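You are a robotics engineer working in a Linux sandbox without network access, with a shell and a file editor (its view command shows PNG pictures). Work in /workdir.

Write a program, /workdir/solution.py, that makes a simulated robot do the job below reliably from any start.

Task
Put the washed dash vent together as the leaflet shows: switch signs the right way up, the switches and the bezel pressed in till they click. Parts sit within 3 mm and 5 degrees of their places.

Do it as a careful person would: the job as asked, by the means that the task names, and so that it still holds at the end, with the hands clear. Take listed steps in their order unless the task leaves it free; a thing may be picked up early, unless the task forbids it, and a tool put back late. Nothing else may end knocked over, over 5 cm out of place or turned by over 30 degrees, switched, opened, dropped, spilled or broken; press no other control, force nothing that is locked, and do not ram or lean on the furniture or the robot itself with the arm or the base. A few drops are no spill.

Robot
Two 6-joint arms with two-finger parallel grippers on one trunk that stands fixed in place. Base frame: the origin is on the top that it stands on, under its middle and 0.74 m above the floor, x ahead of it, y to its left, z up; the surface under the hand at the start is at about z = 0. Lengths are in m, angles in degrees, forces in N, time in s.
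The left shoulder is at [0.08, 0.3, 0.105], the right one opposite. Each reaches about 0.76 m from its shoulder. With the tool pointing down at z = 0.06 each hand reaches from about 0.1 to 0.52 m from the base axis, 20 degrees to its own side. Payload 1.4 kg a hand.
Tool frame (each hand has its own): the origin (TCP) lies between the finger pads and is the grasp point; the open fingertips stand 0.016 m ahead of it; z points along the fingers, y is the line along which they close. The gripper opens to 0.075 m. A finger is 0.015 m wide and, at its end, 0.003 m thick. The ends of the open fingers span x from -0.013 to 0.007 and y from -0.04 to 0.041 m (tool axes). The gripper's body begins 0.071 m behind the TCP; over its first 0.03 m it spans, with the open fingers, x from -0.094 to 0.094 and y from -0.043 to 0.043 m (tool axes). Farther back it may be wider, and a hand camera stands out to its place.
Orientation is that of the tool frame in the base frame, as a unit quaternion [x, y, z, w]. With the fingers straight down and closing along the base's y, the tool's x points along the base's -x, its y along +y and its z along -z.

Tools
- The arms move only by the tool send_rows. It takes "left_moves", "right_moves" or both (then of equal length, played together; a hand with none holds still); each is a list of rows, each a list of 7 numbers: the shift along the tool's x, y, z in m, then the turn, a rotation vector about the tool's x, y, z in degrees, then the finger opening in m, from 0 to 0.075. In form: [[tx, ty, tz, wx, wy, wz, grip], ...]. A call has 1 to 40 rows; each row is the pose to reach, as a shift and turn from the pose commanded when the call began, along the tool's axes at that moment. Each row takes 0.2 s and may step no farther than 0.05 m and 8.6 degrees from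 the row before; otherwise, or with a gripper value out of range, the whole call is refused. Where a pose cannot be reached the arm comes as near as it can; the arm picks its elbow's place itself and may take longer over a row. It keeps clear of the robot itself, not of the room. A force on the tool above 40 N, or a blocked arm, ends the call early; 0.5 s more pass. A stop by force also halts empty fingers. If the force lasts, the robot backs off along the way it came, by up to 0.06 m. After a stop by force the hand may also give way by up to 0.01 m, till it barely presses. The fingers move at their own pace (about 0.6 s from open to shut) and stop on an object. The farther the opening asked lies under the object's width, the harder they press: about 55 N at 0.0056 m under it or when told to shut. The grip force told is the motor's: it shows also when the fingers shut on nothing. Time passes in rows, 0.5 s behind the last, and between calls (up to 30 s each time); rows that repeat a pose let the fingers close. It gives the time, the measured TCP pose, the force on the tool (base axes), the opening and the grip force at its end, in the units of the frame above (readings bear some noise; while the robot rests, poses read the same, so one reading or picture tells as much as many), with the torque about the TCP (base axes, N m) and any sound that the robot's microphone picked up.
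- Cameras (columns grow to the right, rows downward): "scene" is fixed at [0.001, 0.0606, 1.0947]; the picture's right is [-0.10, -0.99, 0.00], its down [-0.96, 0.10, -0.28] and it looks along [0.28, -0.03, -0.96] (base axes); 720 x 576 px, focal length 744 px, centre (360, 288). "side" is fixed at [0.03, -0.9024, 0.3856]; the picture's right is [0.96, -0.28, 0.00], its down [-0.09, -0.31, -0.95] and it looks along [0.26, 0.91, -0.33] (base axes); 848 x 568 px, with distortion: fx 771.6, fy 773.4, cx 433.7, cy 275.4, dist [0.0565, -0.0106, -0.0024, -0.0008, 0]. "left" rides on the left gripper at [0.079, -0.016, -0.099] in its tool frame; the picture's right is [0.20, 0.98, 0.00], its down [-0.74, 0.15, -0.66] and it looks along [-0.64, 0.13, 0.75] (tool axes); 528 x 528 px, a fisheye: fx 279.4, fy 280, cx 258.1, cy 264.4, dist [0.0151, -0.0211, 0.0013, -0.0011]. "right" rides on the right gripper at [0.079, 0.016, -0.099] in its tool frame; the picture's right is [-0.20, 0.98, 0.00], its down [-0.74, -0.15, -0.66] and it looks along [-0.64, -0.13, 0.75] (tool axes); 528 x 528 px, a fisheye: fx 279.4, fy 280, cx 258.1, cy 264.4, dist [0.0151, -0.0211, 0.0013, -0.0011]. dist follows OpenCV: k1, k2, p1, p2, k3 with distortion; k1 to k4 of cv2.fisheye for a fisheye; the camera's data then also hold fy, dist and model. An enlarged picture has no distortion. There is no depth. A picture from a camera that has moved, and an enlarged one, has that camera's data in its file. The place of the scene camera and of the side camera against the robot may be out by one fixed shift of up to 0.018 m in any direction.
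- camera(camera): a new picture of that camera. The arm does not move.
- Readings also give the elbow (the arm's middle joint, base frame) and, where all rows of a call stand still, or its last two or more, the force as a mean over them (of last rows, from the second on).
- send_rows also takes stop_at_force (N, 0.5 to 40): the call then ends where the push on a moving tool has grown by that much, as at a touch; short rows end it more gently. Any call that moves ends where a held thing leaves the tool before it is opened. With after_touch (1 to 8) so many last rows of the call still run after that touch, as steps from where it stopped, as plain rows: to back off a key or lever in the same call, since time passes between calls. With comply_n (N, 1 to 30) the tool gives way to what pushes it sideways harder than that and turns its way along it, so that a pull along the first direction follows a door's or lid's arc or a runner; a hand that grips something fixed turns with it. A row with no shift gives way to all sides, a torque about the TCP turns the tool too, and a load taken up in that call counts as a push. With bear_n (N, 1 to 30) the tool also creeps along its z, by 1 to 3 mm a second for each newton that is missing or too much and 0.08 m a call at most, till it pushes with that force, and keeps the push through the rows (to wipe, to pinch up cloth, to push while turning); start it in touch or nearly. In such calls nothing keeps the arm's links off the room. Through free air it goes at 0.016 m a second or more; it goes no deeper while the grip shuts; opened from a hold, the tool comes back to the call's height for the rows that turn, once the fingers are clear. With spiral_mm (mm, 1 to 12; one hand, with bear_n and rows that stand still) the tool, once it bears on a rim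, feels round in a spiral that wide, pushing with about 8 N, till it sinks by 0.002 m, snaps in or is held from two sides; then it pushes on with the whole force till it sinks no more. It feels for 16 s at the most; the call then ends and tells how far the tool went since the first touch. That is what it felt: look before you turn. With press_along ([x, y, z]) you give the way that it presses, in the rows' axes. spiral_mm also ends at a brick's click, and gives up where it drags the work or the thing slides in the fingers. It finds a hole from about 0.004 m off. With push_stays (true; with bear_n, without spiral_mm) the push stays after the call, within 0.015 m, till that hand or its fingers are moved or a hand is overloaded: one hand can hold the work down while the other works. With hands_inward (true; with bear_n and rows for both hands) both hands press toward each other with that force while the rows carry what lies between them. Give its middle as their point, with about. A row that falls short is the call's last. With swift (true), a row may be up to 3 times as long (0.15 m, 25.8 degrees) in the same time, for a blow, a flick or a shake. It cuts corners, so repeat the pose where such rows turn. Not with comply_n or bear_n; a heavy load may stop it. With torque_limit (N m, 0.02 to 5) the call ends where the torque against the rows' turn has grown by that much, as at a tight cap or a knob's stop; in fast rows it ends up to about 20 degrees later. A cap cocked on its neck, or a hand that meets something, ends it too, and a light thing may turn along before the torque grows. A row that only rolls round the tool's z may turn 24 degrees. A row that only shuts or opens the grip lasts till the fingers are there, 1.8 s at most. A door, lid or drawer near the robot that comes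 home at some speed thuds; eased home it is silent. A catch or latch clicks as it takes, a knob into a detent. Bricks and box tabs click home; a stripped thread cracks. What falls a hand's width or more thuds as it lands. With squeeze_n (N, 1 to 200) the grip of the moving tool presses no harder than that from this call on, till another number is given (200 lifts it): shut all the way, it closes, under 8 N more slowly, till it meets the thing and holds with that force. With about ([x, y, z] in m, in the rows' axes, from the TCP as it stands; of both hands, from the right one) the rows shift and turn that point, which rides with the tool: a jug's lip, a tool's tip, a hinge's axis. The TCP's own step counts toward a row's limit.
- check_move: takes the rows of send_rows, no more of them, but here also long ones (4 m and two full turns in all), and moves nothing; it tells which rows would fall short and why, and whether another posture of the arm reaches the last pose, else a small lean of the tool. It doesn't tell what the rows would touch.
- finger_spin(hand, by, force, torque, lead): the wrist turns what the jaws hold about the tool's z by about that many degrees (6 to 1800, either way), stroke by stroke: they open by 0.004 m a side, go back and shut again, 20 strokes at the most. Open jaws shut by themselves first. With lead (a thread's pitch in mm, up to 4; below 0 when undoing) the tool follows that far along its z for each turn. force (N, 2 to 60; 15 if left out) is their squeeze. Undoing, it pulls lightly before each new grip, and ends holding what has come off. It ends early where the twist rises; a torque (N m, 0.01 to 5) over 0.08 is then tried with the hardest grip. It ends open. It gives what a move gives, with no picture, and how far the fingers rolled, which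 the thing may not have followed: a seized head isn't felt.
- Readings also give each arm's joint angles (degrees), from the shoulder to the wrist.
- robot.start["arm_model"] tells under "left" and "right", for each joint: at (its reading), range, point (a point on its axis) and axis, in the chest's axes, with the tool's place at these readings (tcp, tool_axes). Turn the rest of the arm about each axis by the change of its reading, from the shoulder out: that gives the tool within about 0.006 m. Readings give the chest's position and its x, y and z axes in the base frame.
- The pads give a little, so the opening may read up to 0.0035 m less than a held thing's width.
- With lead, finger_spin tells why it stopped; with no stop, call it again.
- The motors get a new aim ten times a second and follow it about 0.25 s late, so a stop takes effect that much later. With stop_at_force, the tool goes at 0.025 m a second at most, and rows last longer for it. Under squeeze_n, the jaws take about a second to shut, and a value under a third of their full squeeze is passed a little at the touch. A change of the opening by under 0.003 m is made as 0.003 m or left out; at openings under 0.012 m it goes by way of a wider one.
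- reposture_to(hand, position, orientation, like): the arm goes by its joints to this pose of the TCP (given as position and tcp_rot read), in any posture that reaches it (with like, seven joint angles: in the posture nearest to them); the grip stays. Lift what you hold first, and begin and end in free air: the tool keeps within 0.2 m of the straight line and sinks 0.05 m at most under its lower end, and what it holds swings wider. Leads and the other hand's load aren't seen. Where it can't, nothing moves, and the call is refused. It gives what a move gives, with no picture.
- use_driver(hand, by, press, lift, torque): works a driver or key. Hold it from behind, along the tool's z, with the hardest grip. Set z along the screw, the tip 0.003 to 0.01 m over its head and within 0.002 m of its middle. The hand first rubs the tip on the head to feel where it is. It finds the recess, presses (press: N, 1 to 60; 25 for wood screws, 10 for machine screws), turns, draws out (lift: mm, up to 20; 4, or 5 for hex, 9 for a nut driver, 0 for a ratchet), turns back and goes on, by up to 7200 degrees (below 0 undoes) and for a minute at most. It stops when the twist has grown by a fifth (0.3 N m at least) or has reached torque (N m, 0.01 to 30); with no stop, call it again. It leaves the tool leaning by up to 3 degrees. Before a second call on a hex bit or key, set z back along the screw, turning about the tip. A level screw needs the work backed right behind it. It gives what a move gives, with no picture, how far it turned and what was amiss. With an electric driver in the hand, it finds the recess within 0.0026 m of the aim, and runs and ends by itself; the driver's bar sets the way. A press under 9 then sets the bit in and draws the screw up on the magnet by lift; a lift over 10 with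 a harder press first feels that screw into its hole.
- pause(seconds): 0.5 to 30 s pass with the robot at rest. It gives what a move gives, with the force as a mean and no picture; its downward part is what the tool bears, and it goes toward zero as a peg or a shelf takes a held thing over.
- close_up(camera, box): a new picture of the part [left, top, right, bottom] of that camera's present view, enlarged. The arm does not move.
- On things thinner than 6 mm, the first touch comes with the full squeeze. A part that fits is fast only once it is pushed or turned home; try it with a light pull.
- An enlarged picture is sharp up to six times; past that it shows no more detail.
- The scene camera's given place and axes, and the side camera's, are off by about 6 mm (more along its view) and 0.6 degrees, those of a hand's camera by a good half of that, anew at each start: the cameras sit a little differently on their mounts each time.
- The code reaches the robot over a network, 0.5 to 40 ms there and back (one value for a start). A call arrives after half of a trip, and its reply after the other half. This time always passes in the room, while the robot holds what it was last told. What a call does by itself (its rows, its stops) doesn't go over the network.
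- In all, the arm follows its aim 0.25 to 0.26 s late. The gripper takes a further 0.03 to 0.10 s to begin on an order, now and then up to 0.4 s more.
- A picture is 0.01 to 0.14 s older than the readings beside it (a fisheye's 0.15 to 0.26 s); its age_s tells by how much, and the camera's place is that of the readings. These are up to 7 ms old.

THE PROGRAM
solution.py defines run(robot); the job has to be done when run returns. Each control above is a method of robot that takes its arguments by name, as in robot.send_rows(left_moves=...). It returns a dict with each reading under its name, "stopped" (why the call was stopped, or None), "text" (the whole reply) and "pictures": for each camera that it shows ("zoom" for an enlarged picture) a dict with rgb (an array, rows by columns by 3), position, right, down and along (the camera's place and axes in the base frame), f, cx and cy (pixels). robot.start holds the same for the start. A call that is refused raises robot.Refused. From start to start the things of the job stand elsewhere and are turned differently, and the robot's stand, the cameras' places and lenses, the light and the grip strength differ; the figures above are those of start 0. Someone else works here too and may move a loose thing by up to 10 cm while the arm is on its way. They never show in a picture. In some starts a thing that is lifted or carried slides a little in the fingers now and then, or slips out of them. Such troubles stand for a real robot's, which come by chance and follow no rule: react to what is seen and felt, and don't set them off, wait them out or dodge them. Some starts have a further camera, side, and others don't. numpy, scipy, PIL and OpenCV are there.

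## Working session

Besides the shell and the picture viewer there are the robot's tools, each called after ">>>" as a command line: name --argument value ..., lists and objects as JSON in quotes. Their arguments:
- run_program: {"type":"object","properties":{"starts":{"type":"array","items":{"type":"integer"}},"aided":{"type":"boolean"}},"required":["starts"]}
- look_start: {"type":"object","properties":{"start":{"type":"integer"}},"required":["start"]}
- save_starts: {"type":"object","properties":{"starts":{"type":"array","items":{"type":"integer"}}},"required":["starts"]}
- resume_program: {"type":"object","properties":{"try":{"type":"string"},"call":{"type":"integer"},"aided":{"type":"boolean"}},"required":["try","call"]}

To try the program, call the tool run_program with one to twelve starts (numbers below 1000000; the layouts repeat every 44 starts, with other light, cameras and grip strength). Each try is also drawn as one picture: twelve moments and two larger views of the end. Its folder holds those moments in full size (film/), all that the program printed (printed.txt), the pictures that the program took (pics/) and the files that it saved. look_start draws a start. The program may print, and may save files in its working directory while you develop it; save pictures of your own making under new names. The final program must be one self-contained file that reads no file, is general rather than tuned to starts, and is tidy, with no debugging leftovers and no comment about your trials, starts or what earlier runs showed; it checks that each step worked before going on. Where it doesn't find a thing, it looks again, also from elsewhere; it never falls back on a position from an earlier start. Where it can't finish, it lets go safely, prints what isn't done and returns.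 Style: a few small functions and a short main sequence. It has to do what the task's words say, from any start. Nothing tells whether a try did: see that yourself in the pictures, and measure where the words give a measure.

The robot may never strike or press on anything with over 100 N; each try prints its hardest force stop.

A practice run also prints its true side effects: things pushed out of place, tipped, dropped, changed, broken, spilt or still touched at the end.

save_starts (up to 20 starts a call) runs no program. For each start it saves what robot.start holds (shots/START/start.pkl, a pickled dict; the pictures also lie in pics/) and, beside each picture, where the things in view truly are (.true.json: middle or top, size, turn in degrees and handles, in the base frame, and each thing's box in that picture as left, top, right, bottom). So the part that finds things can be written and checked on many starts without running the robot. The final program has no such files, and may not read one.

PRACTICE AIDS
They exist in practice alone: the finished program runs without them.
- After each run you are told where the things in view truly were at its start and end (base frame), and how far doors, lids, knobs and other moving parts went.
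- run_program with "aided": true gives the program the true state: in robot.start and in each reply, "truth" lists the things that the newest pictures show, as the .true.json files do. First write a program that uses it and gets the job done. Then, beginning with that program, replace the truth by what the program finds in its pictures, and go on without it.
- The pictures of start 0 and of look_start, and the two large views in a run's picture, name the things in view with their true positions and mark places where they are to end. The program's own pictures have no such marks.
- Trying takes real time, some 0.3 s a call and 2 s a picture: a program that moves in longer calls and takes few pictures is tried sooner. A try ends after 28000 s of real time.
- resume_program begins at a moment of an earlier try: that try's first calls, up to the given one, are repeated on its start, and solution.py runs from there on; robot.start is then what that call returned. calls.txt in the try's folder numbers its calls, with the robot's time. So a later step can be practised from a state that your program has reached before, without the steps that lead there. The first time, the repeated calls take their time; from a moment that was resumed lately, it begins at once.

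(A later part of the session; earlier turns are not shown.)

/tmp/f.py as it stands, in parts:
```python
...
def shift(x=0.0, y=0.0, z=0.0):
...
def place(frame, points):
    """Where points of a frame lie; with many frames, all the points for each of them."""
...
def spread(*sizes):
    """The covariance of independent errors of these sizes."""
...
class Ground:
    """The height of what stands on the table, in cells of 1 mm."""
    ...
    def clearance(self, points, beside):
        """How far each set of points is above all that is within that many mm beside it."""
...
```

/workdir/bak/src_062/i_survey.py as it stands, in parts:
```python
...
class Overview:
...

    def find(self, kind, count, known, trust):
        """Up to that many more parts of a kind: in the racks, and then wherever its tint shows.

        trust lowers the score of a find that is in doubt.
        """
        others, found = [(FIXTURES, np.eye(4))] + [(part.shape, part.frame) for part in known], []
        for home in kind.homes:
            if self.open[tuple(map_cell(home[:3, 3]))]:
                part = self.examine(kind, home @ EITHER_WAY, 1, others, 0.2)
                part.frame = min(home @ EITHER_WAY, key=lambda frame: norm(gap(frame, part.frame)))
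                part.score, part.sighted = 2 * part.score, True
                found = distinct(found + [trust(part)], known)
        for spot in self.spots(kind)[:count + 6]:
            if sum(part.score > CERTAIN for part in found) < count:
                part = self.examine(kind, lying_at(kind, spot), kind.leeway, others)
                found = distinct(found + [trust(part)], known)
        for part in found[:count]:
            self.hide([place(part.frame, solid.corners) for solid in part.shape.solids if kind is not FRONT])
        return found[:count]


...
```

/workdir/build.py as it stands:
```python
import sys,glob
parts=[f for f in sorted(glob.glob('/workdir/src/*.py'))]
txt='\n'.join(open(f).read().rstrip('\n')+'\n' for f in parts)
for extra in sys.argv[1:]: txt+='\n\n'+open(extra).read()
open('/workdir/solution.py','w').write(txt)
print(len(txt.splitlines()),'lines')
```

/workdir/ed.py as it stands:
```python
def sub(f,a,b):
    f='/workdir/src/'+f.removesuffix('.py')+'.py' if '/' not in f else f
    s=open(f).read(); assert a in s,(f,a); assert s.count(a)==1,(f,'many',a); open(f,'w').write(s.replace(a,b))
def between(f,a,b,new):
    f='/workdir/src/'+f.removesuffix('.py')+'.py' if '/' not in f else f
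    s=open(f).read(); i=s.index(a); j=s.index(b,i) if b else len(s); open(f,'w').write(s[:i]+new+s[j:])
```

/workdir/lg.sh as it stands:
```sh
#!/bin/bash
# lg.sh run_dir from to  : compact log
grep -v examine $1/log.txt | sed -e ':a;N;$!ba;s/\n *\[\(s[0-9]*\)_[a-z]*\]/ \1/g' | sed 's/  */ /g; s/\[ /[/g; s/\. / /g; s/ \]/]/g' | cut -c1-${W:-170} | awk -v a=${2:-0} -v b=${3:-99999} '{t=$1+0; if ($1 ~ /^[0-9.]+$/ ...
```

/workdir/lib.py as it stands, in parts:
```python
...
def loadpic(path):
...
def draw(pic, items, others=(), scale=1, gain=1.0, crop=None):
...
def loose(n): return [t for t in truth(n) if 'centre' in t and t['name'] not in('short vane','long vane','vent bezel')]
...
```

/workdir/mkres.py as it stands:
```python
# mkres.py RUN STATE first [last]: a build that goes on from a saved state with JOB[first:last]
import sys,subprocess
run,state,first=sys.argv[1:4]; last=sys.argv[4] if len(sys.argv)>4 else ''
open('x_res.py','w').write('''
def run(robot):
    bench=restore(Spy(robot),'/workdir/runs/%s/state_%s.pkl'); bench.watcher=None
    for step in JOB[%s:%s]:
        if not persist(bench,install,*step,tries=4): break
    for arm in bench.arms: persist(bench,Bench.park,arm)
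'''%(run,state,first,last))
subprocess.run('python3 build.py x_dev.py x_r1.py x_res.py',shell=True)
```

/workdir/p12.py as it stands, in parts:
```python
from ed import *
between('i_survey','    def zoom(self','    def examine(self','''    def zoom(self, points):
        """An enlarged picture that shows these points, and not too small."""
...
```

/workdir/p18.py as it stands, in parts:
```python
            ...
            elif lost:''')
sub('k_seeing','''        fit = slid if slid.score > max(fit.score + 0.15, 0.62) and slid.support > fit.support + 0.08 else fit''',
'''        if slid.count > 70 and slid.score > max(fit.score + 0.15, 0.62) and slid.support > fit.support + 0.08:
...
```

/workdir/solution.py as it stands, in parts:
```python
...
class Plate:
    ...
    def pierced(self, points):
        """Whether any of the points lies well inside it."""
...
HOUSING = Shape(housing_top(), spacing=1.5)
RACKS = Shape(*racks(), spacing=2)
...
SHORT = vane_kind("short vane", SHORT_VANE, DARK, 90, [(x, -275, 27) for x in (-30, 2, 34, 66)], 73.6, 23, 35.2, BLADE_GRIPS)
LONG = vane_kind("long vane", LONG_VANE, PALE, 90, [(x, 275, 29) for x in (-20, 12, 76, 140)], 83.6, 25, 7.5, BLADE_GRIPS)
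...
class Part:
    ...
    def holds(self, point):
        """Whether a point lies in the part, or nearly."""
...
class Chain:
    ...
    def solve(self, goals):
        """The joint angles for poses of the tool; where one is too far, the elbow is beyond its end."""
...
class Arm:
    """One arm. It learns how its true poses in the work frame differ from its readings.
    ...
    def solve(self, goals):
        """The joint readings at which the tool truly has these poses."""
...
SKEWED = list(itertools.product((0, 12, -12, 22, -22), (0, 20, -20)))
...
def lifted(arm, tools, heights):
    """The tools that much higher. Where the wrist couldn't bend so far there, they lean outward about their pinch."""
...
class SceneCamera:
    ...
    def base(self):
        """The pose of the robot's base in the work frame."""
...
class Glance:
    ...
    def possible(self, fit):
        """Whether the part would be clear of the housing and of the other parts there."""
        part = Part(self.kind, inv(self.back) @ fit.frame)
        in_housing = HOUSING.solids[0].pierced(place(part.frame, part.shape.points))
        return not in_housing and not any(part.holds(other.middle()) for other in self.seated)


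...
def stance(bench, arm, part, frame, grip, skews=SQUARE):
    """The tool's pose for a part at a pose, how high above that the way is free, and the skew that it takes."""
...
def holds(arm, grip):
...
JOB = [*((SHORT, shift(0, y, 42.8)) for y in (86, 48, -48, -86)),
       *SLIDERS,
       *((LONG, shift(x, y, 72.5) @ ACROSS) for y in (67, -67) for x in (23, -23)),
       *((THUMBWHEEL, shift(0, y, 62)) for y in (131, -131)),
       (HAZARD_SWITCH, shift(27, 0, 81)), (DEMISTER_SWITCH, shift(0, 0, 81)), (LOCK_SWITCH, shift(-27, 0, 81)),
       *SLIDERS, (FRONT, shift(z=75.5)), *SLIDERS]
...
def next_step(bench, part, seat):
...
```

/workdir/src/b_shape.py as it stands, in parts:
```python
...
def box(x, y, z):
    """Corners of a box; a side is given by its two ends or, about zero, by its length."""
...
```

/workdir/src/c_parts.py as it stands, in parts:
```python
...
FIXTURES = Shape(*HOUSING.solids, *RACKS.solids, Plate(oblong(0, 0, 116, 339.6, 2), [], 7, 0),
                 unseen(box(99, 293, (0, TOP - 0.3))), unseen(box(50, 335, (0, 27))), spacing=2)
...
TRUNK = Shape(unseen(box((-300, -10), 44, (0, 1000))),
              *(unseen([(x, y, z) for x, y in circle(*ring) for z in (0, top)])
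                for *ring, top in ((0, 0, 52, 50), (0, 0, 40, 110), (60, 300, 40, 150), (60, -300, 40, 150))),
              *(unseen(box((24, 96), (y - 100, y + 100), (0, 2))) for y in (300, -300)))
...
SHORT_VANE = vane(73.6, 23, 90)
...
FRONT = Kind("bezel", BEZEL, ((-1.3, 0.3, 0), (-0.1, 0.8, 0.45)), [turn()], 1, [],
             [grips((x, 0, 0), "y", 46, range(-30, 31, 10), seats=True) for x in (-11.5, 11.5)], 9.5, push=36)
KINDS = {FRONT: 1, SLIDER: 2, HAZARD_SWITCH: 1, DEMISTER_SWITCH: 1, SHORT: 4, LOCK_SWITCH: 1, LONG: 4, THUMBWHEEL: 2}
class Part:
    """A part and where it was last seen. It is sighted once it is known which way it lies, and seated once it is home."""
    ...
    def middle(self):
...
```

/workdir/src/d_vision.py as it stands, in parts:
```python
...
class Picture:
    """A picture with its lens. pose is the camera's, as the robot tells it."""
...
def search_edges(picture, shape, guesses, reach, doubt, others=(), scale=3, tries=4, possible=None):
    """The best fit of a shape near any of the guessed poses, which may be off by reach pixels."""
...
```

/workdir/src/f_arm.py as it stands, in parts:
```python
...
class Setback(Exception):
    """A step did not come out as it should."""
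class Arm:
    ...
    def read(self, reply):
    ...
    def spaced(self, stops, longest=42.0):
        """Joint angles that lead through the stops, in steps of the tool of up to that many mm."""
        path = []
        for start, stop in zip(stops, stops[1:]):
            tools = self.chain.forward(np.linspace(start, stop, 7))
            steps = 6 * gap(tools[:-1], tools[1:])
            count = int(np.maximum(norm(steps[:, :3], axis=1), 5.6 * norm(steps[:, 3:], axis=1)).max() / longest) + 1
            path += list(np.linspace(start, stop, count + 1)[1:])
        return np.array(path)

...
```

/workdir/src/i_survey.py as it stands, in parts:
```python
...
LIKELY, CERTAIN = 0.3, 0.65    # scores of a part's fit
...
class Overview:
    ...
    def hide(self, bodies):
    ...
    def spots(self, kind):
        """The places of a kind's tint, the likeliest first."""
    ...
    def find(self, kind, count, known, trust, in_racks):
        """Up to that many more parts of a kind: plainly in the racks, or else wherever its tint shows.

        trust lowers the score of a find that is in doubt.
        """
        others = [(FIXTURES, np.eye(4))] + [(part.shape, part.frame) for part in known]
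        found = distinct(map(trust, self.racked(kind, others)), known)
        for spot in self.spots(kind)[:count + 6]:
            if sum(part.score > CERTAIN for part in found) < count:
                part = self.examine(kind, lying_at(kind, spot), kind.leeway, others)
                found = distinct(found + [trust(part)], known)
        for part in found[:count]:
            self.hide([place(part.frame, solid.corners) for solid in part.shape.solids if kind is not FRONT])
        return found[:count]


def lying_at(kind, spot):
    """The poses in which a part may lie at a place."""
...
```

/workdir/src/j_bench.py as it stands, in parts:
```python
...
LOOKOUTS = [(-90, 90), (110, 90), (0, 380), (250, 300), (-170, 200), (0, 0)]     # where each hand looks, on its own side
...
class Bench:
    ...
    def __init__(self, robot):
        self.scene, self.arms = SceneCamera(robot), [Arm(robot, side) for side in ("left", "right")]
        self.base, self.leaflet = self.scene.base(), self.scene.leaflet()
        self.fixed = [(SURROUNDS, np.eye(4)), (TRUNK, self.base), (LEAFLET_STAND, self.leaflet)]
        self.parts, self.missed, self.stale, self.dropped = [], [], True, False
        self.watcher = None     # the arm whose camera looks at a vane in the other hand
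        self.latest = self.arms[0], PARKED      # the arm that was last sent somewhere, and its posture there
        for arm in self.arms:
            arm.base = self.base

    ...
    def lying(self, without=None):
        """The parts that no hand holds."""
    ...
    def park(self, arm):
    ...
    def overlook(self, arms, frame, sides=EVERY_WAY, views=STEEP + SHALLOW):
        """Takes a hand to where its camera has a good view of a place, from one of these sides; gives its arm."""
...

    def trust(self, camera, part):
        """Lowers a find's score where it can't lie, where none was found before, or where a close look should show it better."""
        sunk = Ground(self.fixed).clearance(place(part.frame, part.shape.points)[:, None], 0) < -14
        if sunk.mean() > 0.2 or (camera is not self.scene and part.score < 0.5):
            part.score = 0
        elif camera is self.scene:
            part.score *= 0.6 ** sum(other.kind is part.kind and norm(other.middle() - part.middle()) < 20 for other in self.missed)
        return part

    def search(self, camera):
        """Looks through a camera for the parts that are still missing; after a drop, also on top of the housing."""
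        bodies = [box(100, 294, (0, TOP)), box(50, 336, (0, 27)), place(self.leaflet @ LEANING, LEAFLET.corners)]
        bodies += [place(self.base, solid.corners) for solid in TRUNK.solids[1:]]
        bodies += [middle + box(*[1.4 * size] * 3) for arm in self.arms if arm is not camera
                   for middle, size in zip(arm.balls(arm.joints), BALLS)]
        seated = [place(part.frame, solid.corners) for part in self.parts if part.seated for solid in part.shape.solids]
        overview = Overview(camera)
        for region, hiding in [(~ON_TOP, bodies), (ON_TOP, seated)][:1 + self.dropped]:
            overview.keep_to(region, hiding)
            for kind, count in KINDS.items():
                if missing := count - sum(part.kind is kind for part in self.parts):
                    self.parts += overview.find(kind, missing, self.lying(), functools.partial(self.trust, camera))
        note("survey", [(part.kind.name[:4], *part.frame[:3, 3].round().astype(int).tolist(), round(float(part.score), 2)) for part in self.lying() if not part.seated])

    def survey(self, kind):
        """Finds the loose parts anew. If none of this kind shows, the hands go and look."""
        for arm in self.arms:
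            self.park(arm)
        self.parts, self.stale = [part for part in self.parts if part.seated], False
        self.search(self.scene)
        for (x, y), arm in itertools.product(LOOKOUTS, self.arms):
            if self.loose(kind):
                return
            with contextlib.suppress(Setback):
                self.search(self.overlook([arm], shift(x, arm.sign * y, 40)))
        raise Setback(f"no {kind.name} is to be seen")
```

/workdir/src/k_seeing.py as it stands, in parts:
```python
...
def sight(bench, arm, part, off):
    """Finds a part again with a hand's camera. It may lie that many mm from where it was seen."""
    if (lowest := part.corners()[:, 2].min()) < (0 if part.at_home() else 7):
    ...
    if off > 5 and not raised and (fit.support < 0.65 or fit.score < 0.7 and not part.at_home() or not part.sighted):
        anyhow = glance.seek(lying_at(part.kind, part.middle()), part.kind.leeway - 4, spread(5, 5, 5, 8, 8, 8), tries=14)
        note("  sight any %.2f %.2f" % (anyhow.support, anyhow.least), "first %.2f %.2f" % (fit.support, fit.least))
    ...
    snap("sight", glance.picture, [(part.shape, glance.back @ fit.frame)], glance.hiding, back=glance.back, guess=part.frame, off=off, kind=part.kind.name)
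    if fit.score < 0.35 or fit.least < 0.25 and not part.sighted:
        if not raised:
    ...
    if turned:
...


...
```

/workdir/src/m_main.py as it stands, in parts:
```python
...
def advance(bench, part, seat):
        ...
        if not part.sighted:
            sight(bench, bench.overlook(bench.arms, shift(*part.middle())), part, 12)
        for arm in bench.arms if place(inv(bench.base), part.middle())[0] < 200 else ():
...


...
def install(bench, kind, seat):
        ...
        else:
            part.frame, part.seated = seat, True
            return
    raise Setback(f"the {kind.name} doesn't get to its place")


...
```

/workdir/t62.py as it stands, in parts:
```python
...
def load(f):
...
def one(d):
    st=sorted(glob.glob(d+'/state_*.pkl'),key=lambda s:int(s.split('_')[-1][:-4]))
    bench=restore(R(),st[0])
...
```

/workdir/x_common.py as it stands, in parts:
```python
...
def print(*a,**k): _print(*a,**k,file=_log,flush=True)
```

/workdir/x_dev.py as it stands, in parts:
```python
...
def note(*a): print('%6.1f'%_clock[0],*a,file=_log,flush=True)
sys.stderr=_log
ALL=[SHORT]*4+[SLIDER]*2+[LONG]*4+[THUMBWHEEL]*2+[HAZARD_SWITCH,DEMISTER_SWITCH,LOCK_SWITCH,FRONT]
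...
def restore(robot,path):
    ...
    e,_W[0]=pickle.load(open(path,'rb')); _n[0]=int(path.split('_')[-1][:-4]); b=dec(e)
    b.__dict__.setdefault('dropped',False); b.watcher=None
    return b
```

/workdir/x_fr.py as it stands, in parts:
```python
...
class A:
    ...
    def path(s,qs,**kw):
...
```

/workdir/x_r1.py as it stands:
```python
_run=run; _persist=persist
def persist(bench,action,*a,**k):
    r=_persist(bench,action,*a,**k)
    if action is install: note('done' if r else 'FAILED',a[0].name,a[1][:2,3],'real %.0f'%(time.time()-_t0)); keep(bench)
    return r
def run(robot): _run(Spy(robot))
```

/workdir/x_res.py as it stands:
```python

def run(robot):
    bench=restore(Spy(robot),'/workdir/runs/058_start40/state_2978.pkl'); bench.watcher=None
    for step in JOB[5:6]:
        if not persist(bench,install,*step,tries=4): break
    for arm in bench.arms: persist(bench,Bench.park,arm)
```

```bash
cd /workdir && cp bak/src_062/i_survey.py src/i_survey.py && python3 - <<'EOF'
from ed import *
sub('i_survey','''    def find(self, kind, count, known, trust):
        """Up to that many more parts of a kind: in the racks, and then wherever its tint shows.
''','''    def find(self, kind, count, known, trust, anywhere):
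        """Up to that many more parts of a kind: those that plainly stand in the racks, or also any where its tint shows.
''')
sub('i_survey','''        for spot in self.spots(kind)[:count + 6]:
''','''        for spot in self.spots(kind)[:count + 6] if anywhere else ():
''')
sub('i_survey','''        for part in found[:count]:
            self.hide([place(part.frame, solid.corners) for solid in part.shape.solids if kind is not FRONT])
        return found[:count]
''','''        found = [part for part in found[:count] if anywhere or part.score > CERTAIN]
        self.hide([place(part.frame, solid.corners) for part in found for solid in part.shape.solids if kind is not FRONT])
        return found
''')
sub('j_bench','''        self.watcher = None     # the arm''','''        self.lookouts = [(arm, shift(x, arm.sign * y, 40)) for x, y in LOOKOUTS for arm in self.arms]
        self.watcher = None     # the arm''')
between('j_bench','    def trust(self','    def search(','''    def trust(self, camera, part):
        """Lowers a find's score where it can't lie, where a close look should show it better, and for each that proved false."""
        sunk = Ground(self.fixed).clearance(place(part.frame, part.shape.points)[:, None], 0) < -14
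        if sunk.mean() > 0.2 or (camera is not self.scene and part.score < 0.5):
            part.score = 0
        elif camera is self.scene:
            part.score *= np.prod([0.6 if norm(other.middle() - part.middle()) < 20 else 0.85
                                   for other in self.missed if other.kind is part.kind])
        return part

''')
sub('j_bench','''        bodies += [place(self.base, solid.corners) for solid in TRUNK.solids[1:]]
''','''        bodies += [place(self.base, solid.corners) for solid in TRUNK.solids[1:]]
        bodies += [place(self.base, box(2000, (side * 700, side * 1000), 0)) for side in (1, -1)]
''')
sub('j_bench','''            for kind, count in KINDS.items():
                if missing := count - sum(part.kind is kind for part in self.parts):
                    self.parts += overview.find(kind, missing, self.lying(), functools.partial(self.trust, camera))
''','''            for anywhere, (kind, count) in itertools.product((False, True), KINDS.items()):
                if missing := count - sum(part.kind is kind for part in self.parts):
                    self.parts += overview.find(kind, missing, self.lying(), functools.partial(self.trust, camera), anywhere)
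''')
between('j_bench','    def survey(self',None,'''    def survey(self, kind):
        """Finds the loose parts anew. If none of this kind shows, the hands go and look, from where they last left off."""
        for arm in self.arms:
            self.park(arm)
        self.parts, self.stale = [part for part in self.parts if part.seated], False
        self.search(self.scene)
        for arm, spot in list(self.lookouts):
            if not self.loose(kind):
                self.lookouts.append(self.lookouts.pop(0))
                with contextlib.suppress(Setback):
                    self.search(self.overlook([arm], spot))
        if not self.loose(kind):
            self.missed.clear()
            raise Setback(f"no {kind.name} is to be seen")
''')
sub('k_seeing','part.kind.leeway - 4, spread(5, 5, 5, 8, 8, 8), tries=14)','max(off, part.kind.leeway - 4), spread(5, 5, 5, 8, 8, 8), tries=14)')
sub('k_seeing','fit.least < 0.25 and not part.sighted','fit.least < 0.32 and not part.sighted')
sub('m_main','shift(*part.middle())), part, 12)','shift(*part.middle())), part, 12 if part.score > 0.5 else 30)')
sub('m_main','''            part.frame, part.seated = seat, True
''','''            part.frame, part.seated = seat, True
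            bench.missed.clear()
''')
EOF
cat > t74.py <<'EOF'
exec(open('lib.py').read())
def note(*a): pass
def loadsnap(f):
    d=pickle.load(open(f,'rb')); rgb=cv2.imdecode(d['png'],1)
    p=Picture(dict(rgb=rgb,position=[0,0,0],right=[1,0,0],down=[0,1,0],along=[0,0,1],f=d['focal'][0],fy=d['focal'][1],cx=d['centre'][0]+.5,cy=d['centre'][1]+.5))
    p.blocked=cv2.imdecode(d['blocked'],0); return d,p
if __name__=='__main__':
  for f in sys.argv[1:]:
    d,p=loadsnap(f); kind=next(k for k in KINDS if k.name==d['kind']); part=Part(kind,d['guess']); back=d['back']
    hiding=[(globals()[n],fr) for n,fr in d['others']]; scale=p.focal[0]/norm(place(back,part.middle()))
    for reach in (12,30):
        t=time.time()
        fit=search_edges(p,kind.shape,back@lying_at(kind,part.middle()),reach*scale,spread(5,5,5,8,8,8),hiding,tries=14)
        print(f,reach,'%.2f %.2f'%(fit.support,fit.least),fit.count,Part(kind,inv(back)@fit.frame).middle(),'%.1fs'%(time.time()-t))
EOF
python3 t74.py runs/063_start120/s156_sight.pkl runs/063_start120/s036_sight.pkl runs/063_start120/s037_sight.pkl runs/063_start120/s038_sight.pkl runs/063_start120/s039_sight.pkl runs/063_start120/s157_sight.pkl runs/063_start208/s052_sight.pkl runs/061_start100/s043_sight.pkl
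```

```text
runs/063_start120/s156_sight.pkl 12 0.50 0.16 241 [-40.39 373.89   0.44] 1.0s
runs/063_start120/s156_sight.pkl 30 0.68 0.45 283 [-54.46 389.46   2.97] 1.0s
runs/063_start120/s036_sight.pkl 12 0.70 0.18 108 [122.8  -63.24  10.57] 0.5s
runs/063_start120/s036_sight.pkl 30 0.86 0.17 17 [123.28 -63.08  -0.92] 0.6s
runs/063_start120/s037_sight.pkl 12 0.99 0.30 73 [118.12  68.21  -1.18] 0.6s
runs/063_start120/s037_sight.pkl 30 0.99 0.30 73 [118.14  68.14  -1.19] 0.6s
runs/063_start120/s038_sight.pkl 12 0.96 0.19 43 [118.54  72.46   7.59] 0.5s
runs/063_start120/s038_sight.pkl 30 0.98 -0.00 19 [123.74  67.77   0.59] 0.5s
runs/063_start120/s039_sight.pkl 12 0.89 0.03 65 [162.48 277.19  -1.86] 0.7s
runs/063_start120/s039_sight.pkl 30 0.86 0.67 57 [158.81 260.86   2.86] 0.7s
runs/063_start120/s157_sight.pkl 12 0.70 0.33 132 [  -3.72 -190.45    4.55] 0.9s
runs/063_start120/s157_sight.pkl 30 0.93 0.83 96 [  -3.82 -195.58   -3.06] 0.9s
runs/063_start208/s052_sight.pkl 12 0.57 0.32 332 [-225.54  350.8     7.02] 0.8s
runs/063_start208/s052_sight.pkl 30 0.68 0.57 327 [-224.37  350.19    4.68] 0.8s
runs/061_start100/s043_sight.pkl 12 0.43 0.30 328 [254.45  90.27  15.18] 0.6s
runs/061_start100/s043_sight.pkl 30 0.37 0.28 303 [271.93  78.59  38.44] 0.7s
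```

```bash
cd /workdir && cat >> t73.py <<'EOF'
print('good low count')
for r in sorted(good,key=lambda r:r[5])[:22]: print('  ',r[0],r[1],r[2],r[3],r[4],r[5],'%.1f'%r[6],r[8],r[9],r[10])
EOF
python3 t73.py | sed -n '/good low count/,$p' | cut -c1-130
```

```text
good low count
   061_start100 754.2 thumbwheel 0.0 0.0 0 0.1 [  70. -103.   15.] 0 0
   061_start158 440.0 slider vane 0.99 0.0 13 5.4 [-224.  118.    4.] 83 81
   061_start158 392.1 slider vane 0.77 0.71 44 7.8 [-224.  118.    4.] 83 82
   058_start40 843.1 slider vane 0.44 0.39 97 5.4 [-63. 193.   6.] 94 84
   061_start106 369.9 slider vane 0.91 0.45 97 7.6 [  4. 190.   4.] 83 89
   063_start120 84.5 short vane 0.23 0.19 102 8.4 [   1. -274.   15.] 11 3
   058_start40 925.7 slider vane 0.46 0.4 113 4.3 [-63. 193.   6.] 94 87
   061_start87 756.0 long vane 0.81 0.76 118 3.3 [ 76. 275.  17.] 0 1
   052_start111 282.2 short vane 0.64 0.51 122 0.9 [ -30. -275.   16.] 0 0
   048_start57 205.3 short vane 0.77 0.76 138 7.0 [  66. -275.   16.] 0 3
   063_start130 1492.3 long vane 0.81 0.48 139 6.3 [140. 275.  17.] 0 3
   061_start98 1011.9 thumbwheel 0.67 0.61 140 1.9 [-149. -202.   15.] 0 1
   058_start39 252.6 short vane 0.75 0.52 146 6.3 [  66. -275.   16.] 0 5
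   048_start88 933.3 thumbwheel 0.67 0.64 147 0.7 [-86. -57.  15.] 0 0
   061_start106 614.1 slider vane 0.64 0.51 151 2.3 [193. 289.   4.] 83 86
   049_start69 457.1 long vane 0.84 0.82 152 3.4 [ 76. 275.  17.] 0 2
   063_start129 585.7 long vane 0.86 0.79 153 2.0 [ 76. 275.  17.] 0 2
   061_start87 935.6 thumbwheel 0.77 0.58 154 1.5 [-226.  -65.   15.] 0 0
   058_start37 847.3 thumbwheel 0.74 0.59 155 0.4 [248. -54.  15.] 0 3
   048_start58 276.2 short vane 0.65 0.49 157 3.0 [  66. -275.   16.] 0 2
   052_start93 1077.7 thumbwheel 0.82 0.77 158 2.4 [ 328. -334.   15.] 0 0
   052_start114 269.7 short vane 0.85 0.79 162 1.7 [  66. -275.   16.] 0 4
```

```bash
cd /workdir && python3 - <<'EOF'
from ed import *
sub('k_seeing','''        """Whether the part would be clear of the housing and of the other parts there."""
        part = Part(self.kind, inv(self.back) @ fit.frame)
        in_housing = HOUSING.solids[0].pierced(place(part.frame, part.shape.points))
        return not in_housing and not any(part.holds(other.middle()) for other in self.seated)
''','''        """Whether the part would be clear of the racks, of the housing and of the other parts there."""
        part = Part(self.kind, inv(self.back) @ fit.frame)
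        in_rack = any(rack.pierced(part.middle()[None]) for rack in RACKS.solids)
        in_housing = HOUSING.solids[0].pierced(place(part.frame, part.shape.points))
        return not (in_rack or in_housing or any(part.holds(other.middle()) for other in self.seated))
''')
s=open('x_dev.py').read()
s=s.replace("b.__dict__.setdefault('dropped',False); b.watcher=None","b.__dict__.setdefault('dropped',False); b.watcher=None; b.__dict__.setdefault('lookouts',[(arm, shift(x, arm.sign * y, 40)) for x, y in LOOKOUTS for arm in b.arms])")
open('x_dev.py','w').write(s)
EOF
python3 build.py x_dev.py x_r1.py && cp solution.py dev_build.py && cp bak/final_062.py solution.py
cat > t75.py <<'EOF'
import sys; ARGS=sys.argv[1:]; sys.argv=['x']
exec(open('dev_build.py').read().replace("sys.stderr=_log",""))
import glob, multiprocessing as mp
class R: start={}; Refused=Exception
def note(*a): pass
Arm.meets_body=lambda s,j:False
new=strain
def old(arm, joints):
    room, swing, elbow = arm.chain.room(joints), joints[..., 0], joints[..., 2]
    excess = np.maximum([2 - room / 9, 2 - elbow / 25, (elbow - 130) / 10, (swing - 65) / 10], 0)
    return np.where(room > 3, (excess ** 2).sum(axis=0), np.inf)
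def one(d):
    global strain
    st=sorted(glob.glob(d+'/state_*.pkl'),key=lambda s:int(s.split('_')[-1][:-4]))
    if not st: return ''
    bench=restore(R(),st[0]); out=['%s base %s'%(d,bench.base[:2,3].round())]
    for a in bench.arms: a.shunned=[]
    jobs=[(SHORT,h,JOB[k][1]) for h,k in zip(SHORT.homes[::3],(0,3))]+[(LONG,LONG.homes[3],JOB[6][1]),(LONG,LONG.homes[3],JOB[8][1])]
    for kind,home,seat in jobs:
        bench.parts=[p for p in bench.parts if norm((p.frame-home)[:3,3])>5]; part=Part(kind,home); bench.parts.append(part); r=[]
        for strain in (old,new):
            s=next_step(bench,part,seat); tool,lift,_=stance(bench,s.arm,part,part.frame,s.grip,SKEWED)
            r.append('%s %s elbow %.0f/%.0f'%(s.arm.side[0],s.action,s.arm.solve(tool)[2],s.arm.solve(lifted(s.arm,tool,lift))[2]))
        out.append('   %s %s %s | %s'%(kind.name[:5],home[0,3],*r))
    return '\n'.join(out)
with mp.Pool(4) as p:
    for r in p.imap(one,ARGS): print(r)
EOF
nproc; timeout 550 python3 t75.py runs/063_start120 runs/063_start130 runs/063_start175 runs/063_start129 runs/061_start100 runs/061_start87 runs/061_start99 runs/061_start106
```

```text
2106 lines
2
runs/063_start120 base [-282. -128.]
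   short -30.0 l seat elbow 64/53 | l seat elbow 64/53
   short 66.0 r seat elbow 114/106 | r seat elbow 114/106
   long  140.0 l seat elbow 97/90 | l seat elbow 97/90
   long  140.0 l seat elbow 93/85 | l seat elbow 93/85
runs/063_start130 base [-287. -120.]
   short -30.0 l seat elbow 73/63 | l seat elbow 73/63
   short 66.0 r seat elbow 116/108 | r seat elbow 116/108
   long  140.0 l seat elbow 102/94 | l seat elbow 102/94
   long  140.0 l seat elbow 98/90 | l seat elbow 98/90
runs/063_start175 base [-219. -184.]
   short -30.0 l seat elbow 80/71 | l seat elbow 80/71
   short 66.0 l seat elbow 64/53 | l seat elbow 64/53
   long  140.0 l seat elbow 105/97 | l seat elbow 105/97
   long  140.0 l seat elbow 105/97 | l seat elbow 105/97
runs/063_start129 base [-224.  152.]
   short -30.0 r seat elbow 131/123 | r seat elbow 131/123
   short 66.0 r seat elbow 117/109 | r seat elbow 117/109
   long  140.0 l seat elbow 107/99 | l seat elbow 107/99
   long  140.0 r seat elbow 56/42 | r seat elbow 56/42
runs/061_start100 base [-259. -116.]
   short -30.0 l seat elbow 72/63 | l seat elbow 72/63
   short 66.0 r seat elbow 113/105 | r seat elbow 113/105
   long  140.0 l seat elbow 97/90 | l seat elbow 97/90
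   long  140.0 l seat elbow 101/93 | l seat elbow 101/93
runs/061_start87 base [-227. -178.]
   short -30.0 l seat elbow 80/72 | l seat elbow 80/72
   short 66.0 l seat elbow 64/53 | l seat elbow 64/53
   long  140.0 l seat elbow 105/97 | l seat elbow 105/97
   long  140.0 l seat elbow 105/97 | l seat elbow 105/97
runs/061_start99 base [-275.  -41.]
   short -30.0 r seat elbow 141/132 | r seat elbow 141/132
   short 66.0 r seat elbow 121/113 | r seat elbow 121/113
   long  140.0 l seat elbow 101/93 | l seat elbow 101/93
   long  140.0 l seat elbow 100/92 | l seat elbow 100/92
runs/061_start106 base [-271.  -31.]
   short -30.0 r seat elbow 140/131 | r seat elbow 140/131
   short 66.0 r seat elbow 118/110 | r seat elbow 118/110
   long  140.0 l seat elbow 100/92 | l seat elbow 100/92
   long  140.0 l seat elbow 99/91 | l seat elbow 99/91
```

```bash
cd /workdir && W=200 ./lg.sh runs/063_start120 0 90 | grep -v survey | head -40; grep -n "" runs/063_start120/calls.txt | sed -n '1,400p' | grep -v "close_up\|check_move" | head -50 | cut -c1-150
```

```text
 7.6 mount left 0.77 [81.6 -14.6 -97.4]
 7.6 locate wider 0.36 0.85
 7.6 locate left 0.85 0.82 500 [-16.2 -1.1 -7.7 0.3 -8 -0]
 11.7 locate left 0.82 0.78 500 [0.5 -4.2 -0.2 0.3 -0 -0.1]
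 24.8 mount right 0.84 [76.1 19.3 -99]
 24.8 locate right 0.92 0.90 500 [-5.9 -8.5 -1.5 1.8 -1.4 1.7]
 27.3 locate right 0.91 0.90 500 [2.6 2.6 1 -0.1 0.2 -0.1]
 35.9 pick short vane left [34 -275 27.] width 4.0 tool z [-0 -3.4 -9.4] (0, 0)
 67.4 SETBACK Setback('the left arm fell short (None)') [('come_to', 1696), ('visit', 1400), ('go', 1389), ('travel', 873)]
 68.9 pick short vane left [2 -275 27.] width 4.0 tool z [-0 -3.4 -9.4] (0, 0)
 84.5 locate wider 0.31 0.88
 84.5 locate left 0.88 0.80 500 [46.8 -14.6 24.4 2.1 4.5 -0.8]
 84.5 sight any 0.22 0.17 first 0.23 0.19
 84.5 sight short vane 0.23 0.19 102 [6.5 1.1 2.4 -1.9 -3 -1.9] TRUE [1 -274 15.] err [7.9 0.7 2.9] tilt 11/3 yaw -90 s001
 84.5 SETBACK Setback('the short vane is not where it was') [('advance', 1925), ('pick', 1712), ('come_to', 1697), ('sight', 1551)]
1:1 5.6 s send_rows
2:2 7.6 s send_rows
4:4 7.9 s camera
5:5 11.7 s send_rows
6:6 11.7 s camera
7:7 17.8 s send_rows
8:8 24.8 s send_rows
10:10 25.0 s camera
11:11 27.3 s send_rows
12:12 27.3 s camera
13:13 35.9 s send_rows
14:14 35.9 s camera
```

```bash
cd /workdir && ls runs/063_start120/pics | grep -v "zoom\|json" | sort -n | head -20; grep -v "close_up\|check_move" runs/063_start120/calls.txt | sed -n 12,40p | tr '\n' ';'
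```

```text
000_left.png
000_right.png
000_scene.png
000_side.png
005_left.png
008_left.png
014_right.png
016_right.png
019_scene.png
1162_left.png
1172_scene.png
1643_right.png
1658_right.png
1662_left.png
1679_left.png
1682_right.png
1707_left.png
2041_left.png
2056_left.png
2058_right.png
14 35.9 s camera;509 62.7 s send_rows;510 67.4 s send_rows;511 68.2 s send_rows;512 68.9 s send_rows;1147 84.5 s send_rows;1148 84.5 s camera;1150 89.6 s send_rows;1151 91.2 s send_rows;1152 92.3 s send_rows;1153 93.1 s send_rows;1154 98.0 s send_rows;1155 102.5 s send_rows;1156 102.5 s camera;1622 136.9 s send_rows;1623 137.0 s camera;1625 138.8 s send_rows;1626 139.8 s send_rows;1627 140.8 s send_rows;1629 142.5 s send_rows;1630 143.4 s send_rows;1631 144.8 s send_rows;1632 146.1 s send_rows;1633 147.2 s send_rows;1635 151.6 s send_rows;1636 151.6 s camera;1638 159.3 s send_rows;1639 159.4 s camera;1641 163.5 s send_rows;
```

```bash
cd /workdir && cat > t76.py <<'EOF'
exec(open('t74.py').read().split("if __name__")[0])
d,p=loadsnap('runs/063_start120/s001_sight.pkl'); w=loadpic('runs/063_start120/pics/1162_left.png'); back=d['back']
print(inv(back))
items=[(FIXTURES,back)]+[(SHORT_VANE,back@h) for h in SHORT.homes]
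a=draw(w,items,scale=1.6); b=cv2.resize(draw(p,items,scale=1),a.shape[1::-1])
cv2.imwrite('v/a.png',np.hstack([a,b]))
EOF
python3 t76.py
```

```text
[[   0.98    0.17    0.12  -18.81]
 [   0.2    -0.51   -0.84 -131.36]
 [  -0.08    0.84   -0.54  104.72]
 [   0.      0.      0.      1.  ]]
```

View /workdir/v/a.png

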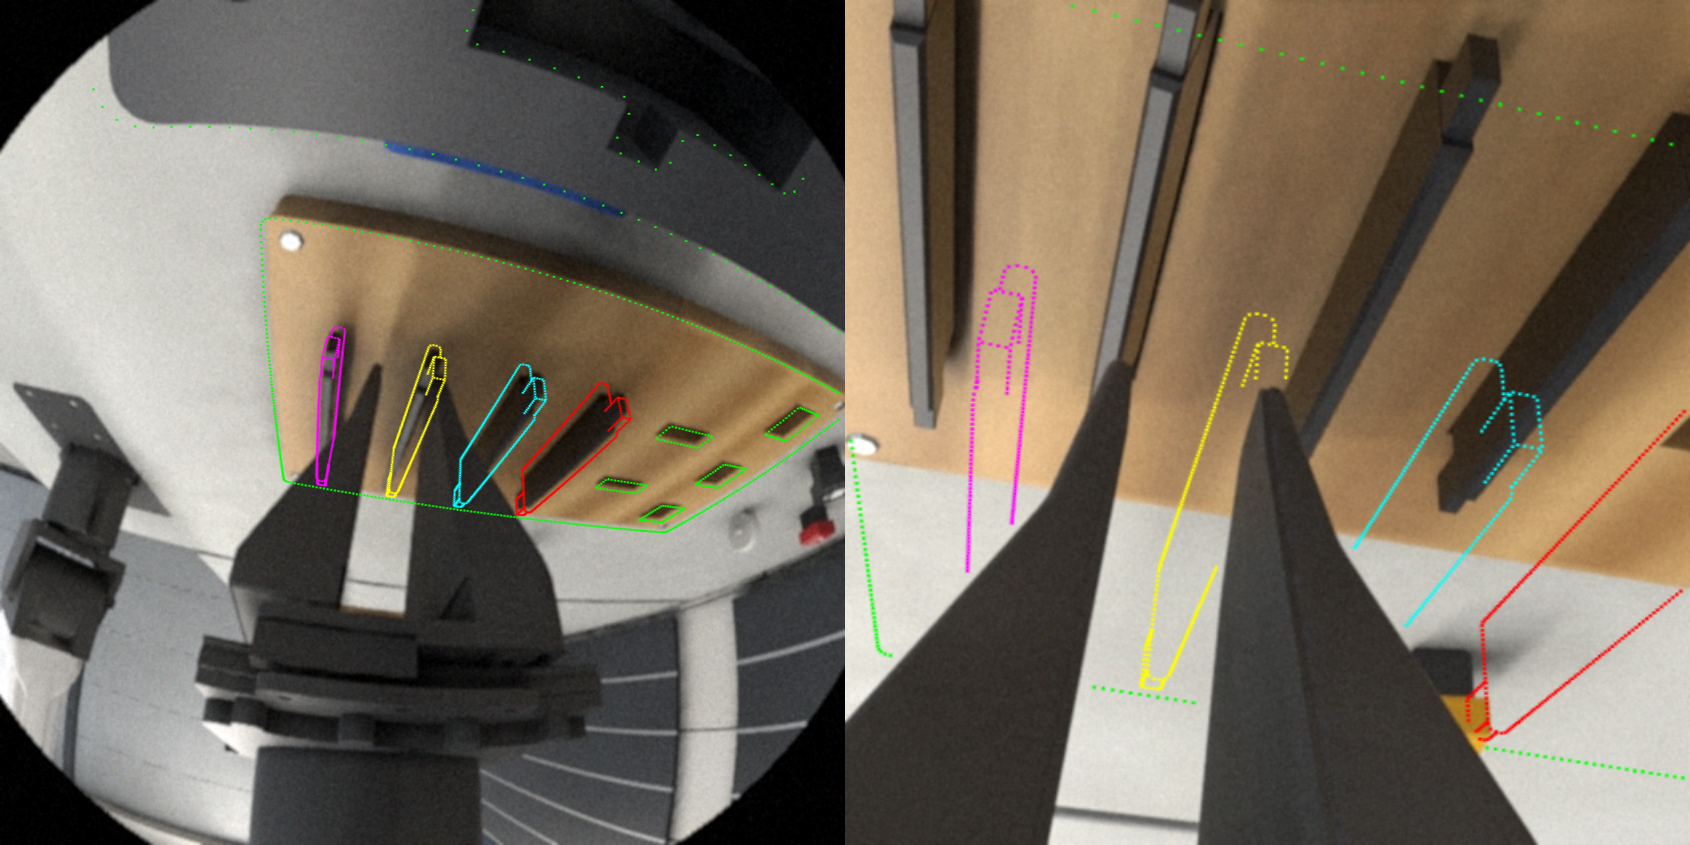

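```bash
cd /workdir && cat runs/063_start120/pics/1162_left.json; echo; cat runs/063_start120/pics/1163_zoom.json; echo; sed -n '1145,1152p' runs/063_start120/calls.txt; grep -n "short\|CALL" runs/063_start120/log.txt | grep -v "reach\|vane" | head; ls runs/063_start120/film
```

```text
{"position": [0.2818, -0.0161, 0.1427], "right": [0.9753, 0.1986, -0.0967], "down": [0.1904, -0.5335, 0.8241], "along": [0.1122, -0.8222, -0.558], "f": 279.4, "cx": 258.1, "cy": 264.4, "fy": 280.0, "dist": [0.0151, -0.0211, 0.0013, -0.0011], "model": "fisheye", "age_s": 0.223}
{"position": [0.2796, -0.0123, 0.1407], "right": [0.973, 0.2048, -0.1061], "down": [0.2068, -0.5704, 0.7949], "along": [0.1023, -0.7954, -0.5973], "f": 685.6, "cx": 225.6, "cy": 316.5, "age_s": 0.217}
1145 83.3 s check_move
1146 83.3 s check_move
1147 84.5 s send_rows
1148 84.5 s camera
1149 88.1 s close_up
1150 89.6 s send_rows
1151 91.2 s send_rows
1152 92.3 s send_rows
33:  67.4 SETBACK Setback('the left arm fell short (None)') [('come_to', 1696), ('visit', 1400), ('go', 1389), ('travel', 873)]
00_0s.png
01_68s.png
02_147s.png
03_296s.png
04_503s.png
05_672s.png
06_1008s.png
07_1314s.png
08_1638s.png
09_1829s.png
10_2038s.png
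11_2254s.png
```

```bash
cd /workdir && cat > solution.py <<'EOF'
def run(robot):
    r = robot.start
    print(r["clock"], r["left_joint angles"], r["left_position"])
    print(r["text"][:200])
    for _ in range(5):
        r = robot.pause(seconds=0.5)
        print(r["clock"], r["left_joint angles"], r["left_position"], r["left_ft_force"])
EOF
```

```text
(no output)
```

>>> resume_program --try "063_start120" --call 510

```text
start 120: the program ran to its end; ended at 73 s after 5 calls; force stops 0; side effects: none; picture: runs/065_start120/film.png
truly, at the start (base frame, m): short vane middle [0.24, -0.145, 0.016], turned -90.0 degrees; short vane middle [0.272, -0.145, 0.016], turned -90.0 degrees; short vane middle [0.304, -0.145, 0.016], turned -90.0 degrees; short vane middle [0.336, -0.145, 0.016], turned -90.0 degrees; long vane middle [0.25, 0.405, 0.017], turned -90.0 degrees; long vane middle [0.282, 0.405, 0.017], turned -90.0 degrees; long vane middle [0.346, 0.405, 0.017], turned -90.0 degrees; long vane middle [0.41, 0.405, 0.017], turned -90.0 degrees; slider vane middle [0.092, 0.459, 0.004], turned -96.0 degrees; slider vane middle [0.478, 0.47, 0.004], turned -140.0 degrees; vent thumbwheel middle [0.186, 0.215, 0.015], turned 111.0 degrees; vent thumbwheel middle [0.534, -0.21, 0.015], turned 5.0 degrees; hazard switch middle [0.619, -0.19, 0.014], turned -75.0 degrees; demister switch middle [0.382, -0.309, 0.014], turned 103.0 degrees; lock switch middle [0.522, -0.12, 0.014], turned 135.0 degrees; vent bezel middle [0.43, 0.133, 0.009], turned -88.0 degrees
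truly, at the end (base frame, m): short vane middle [0.24, -0.145, 0.016], turned -90.0 degrees; short vane middle [0.272, -0.145, 0.016], turned -90.0 degrees; short vane middle [0.304, -0.145, 0.016], turned -90.0 degrees; short vane middle [0.336, -0.145, 0.016], turned -90.0 degrees; long vane middle [0.25, 0.405, 0.017], turned -90.0 degrees; long vane middle [0.282, 0.405, 0.017], turned -90.0 degrees; long vane middle [0.346, 0.405, 0.017], turned -90.0 degrees; long vane middle [0.41, 0.405, 0.017], turned -90.0 degrees; slider vane middle [0.092, 0.459, 0.004], turned -96.0 degrees; slider vane middle [0.478, 0.47, 0.004], turned -140.0 degrees; vent thumbwheel middle [0.186, 0.215, 0.015], turned 111.0 degrees; vent thumbwheel middle [0.534, -0.21, 0.015], turned 5.0 degrees; hazard switch middle [0.619, -0.19, 0.014], turned -75.0 degrees; demister switch middle [0.382, -0.309, 0.014], turned 103.0 degrees; lock switch middle [0.522, -0.12, 0.014], turned 135.0 degrees; vent bezel middle [0.43, 0.133, 0.009], turned -88.0 degrees
67.4 [57.0, 61.3, 0.0, 20.7, 87.3, 79.3, -30.6] [0.321, -0.1188, 0.0806]
clock: 67.4
left_position: [0.321, -0.1188, 0.0806]
left_tcp_rot: [0.692, 0.71, -0.111, 0.069]
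left_ft_force: [0.5, -1.2, 2.0]
left_mean force: [-1.57, 1.49, 0.24]
left_moment: [0.05, 0.01, 0.01]
left
68.4 [57.0, 61.3, 0.0, 21.1, 87.3, 79.3, -30.5] [0.3204, -0.118, 0.0789] [1.0, -2.2, 1.8]
69.5 [57.0, 61.3, 0.0, 21.1, 87.3, 79.3, -30.6] [0.3204, -0.118, 0.0788] [1.1, -1.4, 1.9]
70.5 [57.0, 61.3, 0.0, 21.1, 87.3, 79.3, -30.6] [0.3203, -0.118, 0.0787] [-0.2, -1.8, 1.8]
71.5 [57.0, 61.3, 0.0, 21.2, 87.3, 79.3, -30.6] [0.3203, -0.1179, 0.0786] [0.8, -1.4, 1.3]
72.5 [57.0, 61.3, 0.0, 21.2, 87.3, 79.3, -30.6] [0.3203, -0.1179, 0.0785] [0.6, -1.3, 1.4]
```

```bash
cd /workdir && cp bak/final_062.py solution.py && cat > t77.py <<'EOF'
import glob,json,os,numpy as np
rows=[]
for d in sorted(glob.glob('runs/06[0-3]_start*')):
    for side in ('left','right'):
        for f in glob.glob(d+'/pics/*_%s.json'%side):
            n=int(f.split('/')[-1].split('_')[0]); z=d+'/pics/%03d_zoom.json'%(n+1)
            if n and os.path.exists(z):
                a,b=json.load(open(f)),json.load(open(z))
                dp=np.linalg.norm(np.subtract(a['position'],b['position']))*1000
                R=lambda c:np.array([c['right'],c['down'],c['along']])
                da=np.degrees(np.linalg.norm(R(a)-R(b))/2**.5)
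                if dp<40: rows.append((dp,da,d[5:],n,side,a['position']))
A=np.array([r[:2] for r in rows]); print(len(A),np.percentile(A,[50,90,99,99.7],axis=0))
for r in sorted(rows,key=lambda r:-r[0]-3*r[1])[:25]: print('%.1f %.1f'%r[:2],*r[2:])
EOF
python3 t77.py
```

```text
2858 [[0.         0.00572958]
 [0.1        0.01281173]
 [0.5        0.09178737]
 [0.83570585 0.14537051]]
4.8 2.9 063_start120 1162 left [0.2818, -0.0161, 0.1427]
3.0 0.7 062_start120 520 left [0.309, -0.0176, 0.1524]
0.9 0.8 061_start81 2036 right [0.1496, -0.129, 0.2459]
1.0 0.3 063_start164 5575 left [0.2048, 0.2278, 0.2566]
1.4 0.1 063_start120 2041 left [0.3217, -0.0151, 0.1659]
1.0 0.2 062_start120 7029 left [0.2502, -0.0187, 0.1439]
0.7 0.2 062_start131 5991 left [0.1257, 0.2974, 0.2155]
0.7 0.2 061_start81 1411 right [0.1732, -0.1246, 0.2458]
1.2 0.0 063_start208 2456 left [0.0234, 0.3928, 0.1887]
0.9 0.1 063_start175 1908 left [0.2046, 0.0008, 0.1688]
0.9 0.1 062_start112 6451 right [0.1463, 0.0489, 0.1643]
0.8 0.1 062_start116 6916 right [0.2566, -0.0566, 0.2518]
0.7 0.1 063_start120 7738 left [0.2643, 0.6337, 0.2119]
0.8 0.1 062_start117 6308 right [0.121, -0.1602, 0.1858]
0.7 0.1 060_start158 8756 right [0.4027, -0.1112, 0.2267]
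0.7 0.1 063_start130 1955 left [0.2083, -0.0385, 0.1443]
0.7 0.1 063_start164 3859 right [0.3978, -0.2479, 0.1596]
0.6 0.1 061_start87 8425 left [0.1218, 0.1358, 0.2502]
0.5 0.1 060_start78 2614 left [0.1638, 0.0392, 0.2205]
0.4 0.2 063_start130 6923 left [0.1906, 0.2106, 0.2444]
0.6 0.1 061_start104 4439 left [0.1944, -0.0318, 0.1954]
0.6 0.1 060_start87 8270 left [0.112, 0.1631, 0.2062]
0.5 0.1 063_start120 7695 left [0.411, 0.5797, 0.1998]
0.5 0.1 063_start208 5250 right [0.119, -0.0841, 0.1573]
0.5 0.1 061_start84 7102 right [0.2192, -0.0564, 0.2571]
```

```bash
cd /workdir && python3 - <<'EOF'
from ed import *
sub('f_arm','''        """Joint angles that lead through the stops, in steps of the tool of up to that many mm."""''','''        """Joint angles that lead through the stops, in steps of the tool of up to that many mm that no joint lags behind."""''')
sub('f_arm','''            count = int(np.maximum(norm(steps[:, :3], axis=1), 5.6 * norm(steps[:, 3:], axis=1)).max() / longest) + 1
''','''            sizes = *norm(steps[:, :3], axis=1), *(5.6 * norm(steps[:, 3:], axis=1)), *(4.5 * abs(stop - start))
            count = int(max(sizes) / longest) + 1
''')
EOF
grep -n " 1518\.[0-9] s\| 1522\.[0-9] s" runs/063_start120/calls.txt; python3 mkres.py 063_start120 7492 9 10; sed -i 's/tries=4): break/tries=12): break/' x_res.py mkres.py; python3 mkres.py 063_start120 7492 9 10; tail -8 solution.py
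```

```text
7490:7490 1518.7 s send_rows
7491:7491 1518.7 s camera
7493:7493 1522.9 s send_rows
7494:7494 1522.9 s camera
2115 lines
2115 lines



def run(robot):
    bench=restore(Spy(robot),'/workdir/runs/063_start120/state_7492.pkl'); bench.watcher=None
    for step in JOB[9:10]:
        if not persist(bench,install,*step,tries=12): break
    for arm in bench.arms: persist(bench,Bench.park,arm)
```

>>> resume_program --try "063_start120" --call 7492 --aided true

```text
start 120: the program ran to its end; ended at 1596 s after 432 calls; force stops 0; side effects: none; picture: runs/066_start120/film.png
truly, at the start (base frame, m): short vane middle [0.24, -0.145, 0.016], turned -90.0 degrees; short vane middle [0.272, -0.145, 0.016], turned -90.0 degrees; short vane middle [0.304, -0.145, 0.016], turned -90.0 degrees; short vane middle [0.336, -0.145, 0.016], turned -90.0 degrees; long vane middle [0.25, 0.405, 0.017], turned -90.0 degrees; long vane middle [0.282, 0.405, 0.017], turned -90.0 degrees; long vane middle [0.346, 0.405, 0.017], turned -90.0 degrees; long vane middle [0.41, 0.405, 0.017], turned -90.0 degrees; slider vane middle [0.092, 0.459, 0.004], turned -96.0 degrees; slider vane middle [0.478, 0.47, 0.004], turned -140.0 degrees; vent thumbwheel middle [0.186, 0.215, 0.015], turned 111.0 degrees; vent thumbwheel middle [0.534, -0.21, 0.015], turned 5.0 degrees; hazard switch middle [0.619, -0.19, 0.014], turned -75.0 degrees; demister switch middle [0.382, -0.309, 0.014], turned 103.0 degrees; lock switch middle [0.522, -0.12, 0.014], turned 135.0 degrees; vent bezel middle [0.43, 0.133, 0.009], turned -88.0 degrees
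truly, at the end (base frame, m): short vane middle [0.269, 0.082, 0.031], turned 0.0 degrees; short vane middle [0.269, 0.044, 0.031], turned 0.0 degrees; short vane middle [0.27, 0.216, 0.031], turned 0.0 degrees; short vane middle [0.27, 0.178, 0.031], turned 0.0 degrees; long vane middle [0.247, 0.064, 0.06], turned 90.0 degrees; long vane middle [0.247, 0.196, 0.06], turned 90.0 degrees; long vane middle [0.293, 0.063, 0.06], turned 90.0 degrees; long vane middle [0.293, 0.197, 0.06], turned 90.0 degrees; slider vane middle [0.181, 0.483, 0.004], turned -98.0 degrees; slider vane middle [0.27, 0.063, 0.063], turned 90.0 degrees; vent thumbwheel middle [0.186, 0.215, 0.015], turned 111.0 degrees; vent thumbwheel middle [0.534, -0.21, 0.015], turned 5.0 degrees; hazard switch middle [0.619, -0.19, 0.014], turned -75.0 degrees; demister switch middle [0.382, -0.309, 0.014], turned 103.0 degrees; lock switch middle [0.522, -0.12, 0.014], turned 135.0 degrees; vent bezel middle [0.434, 0.134, 0.009], turned -87.0 degrees
```

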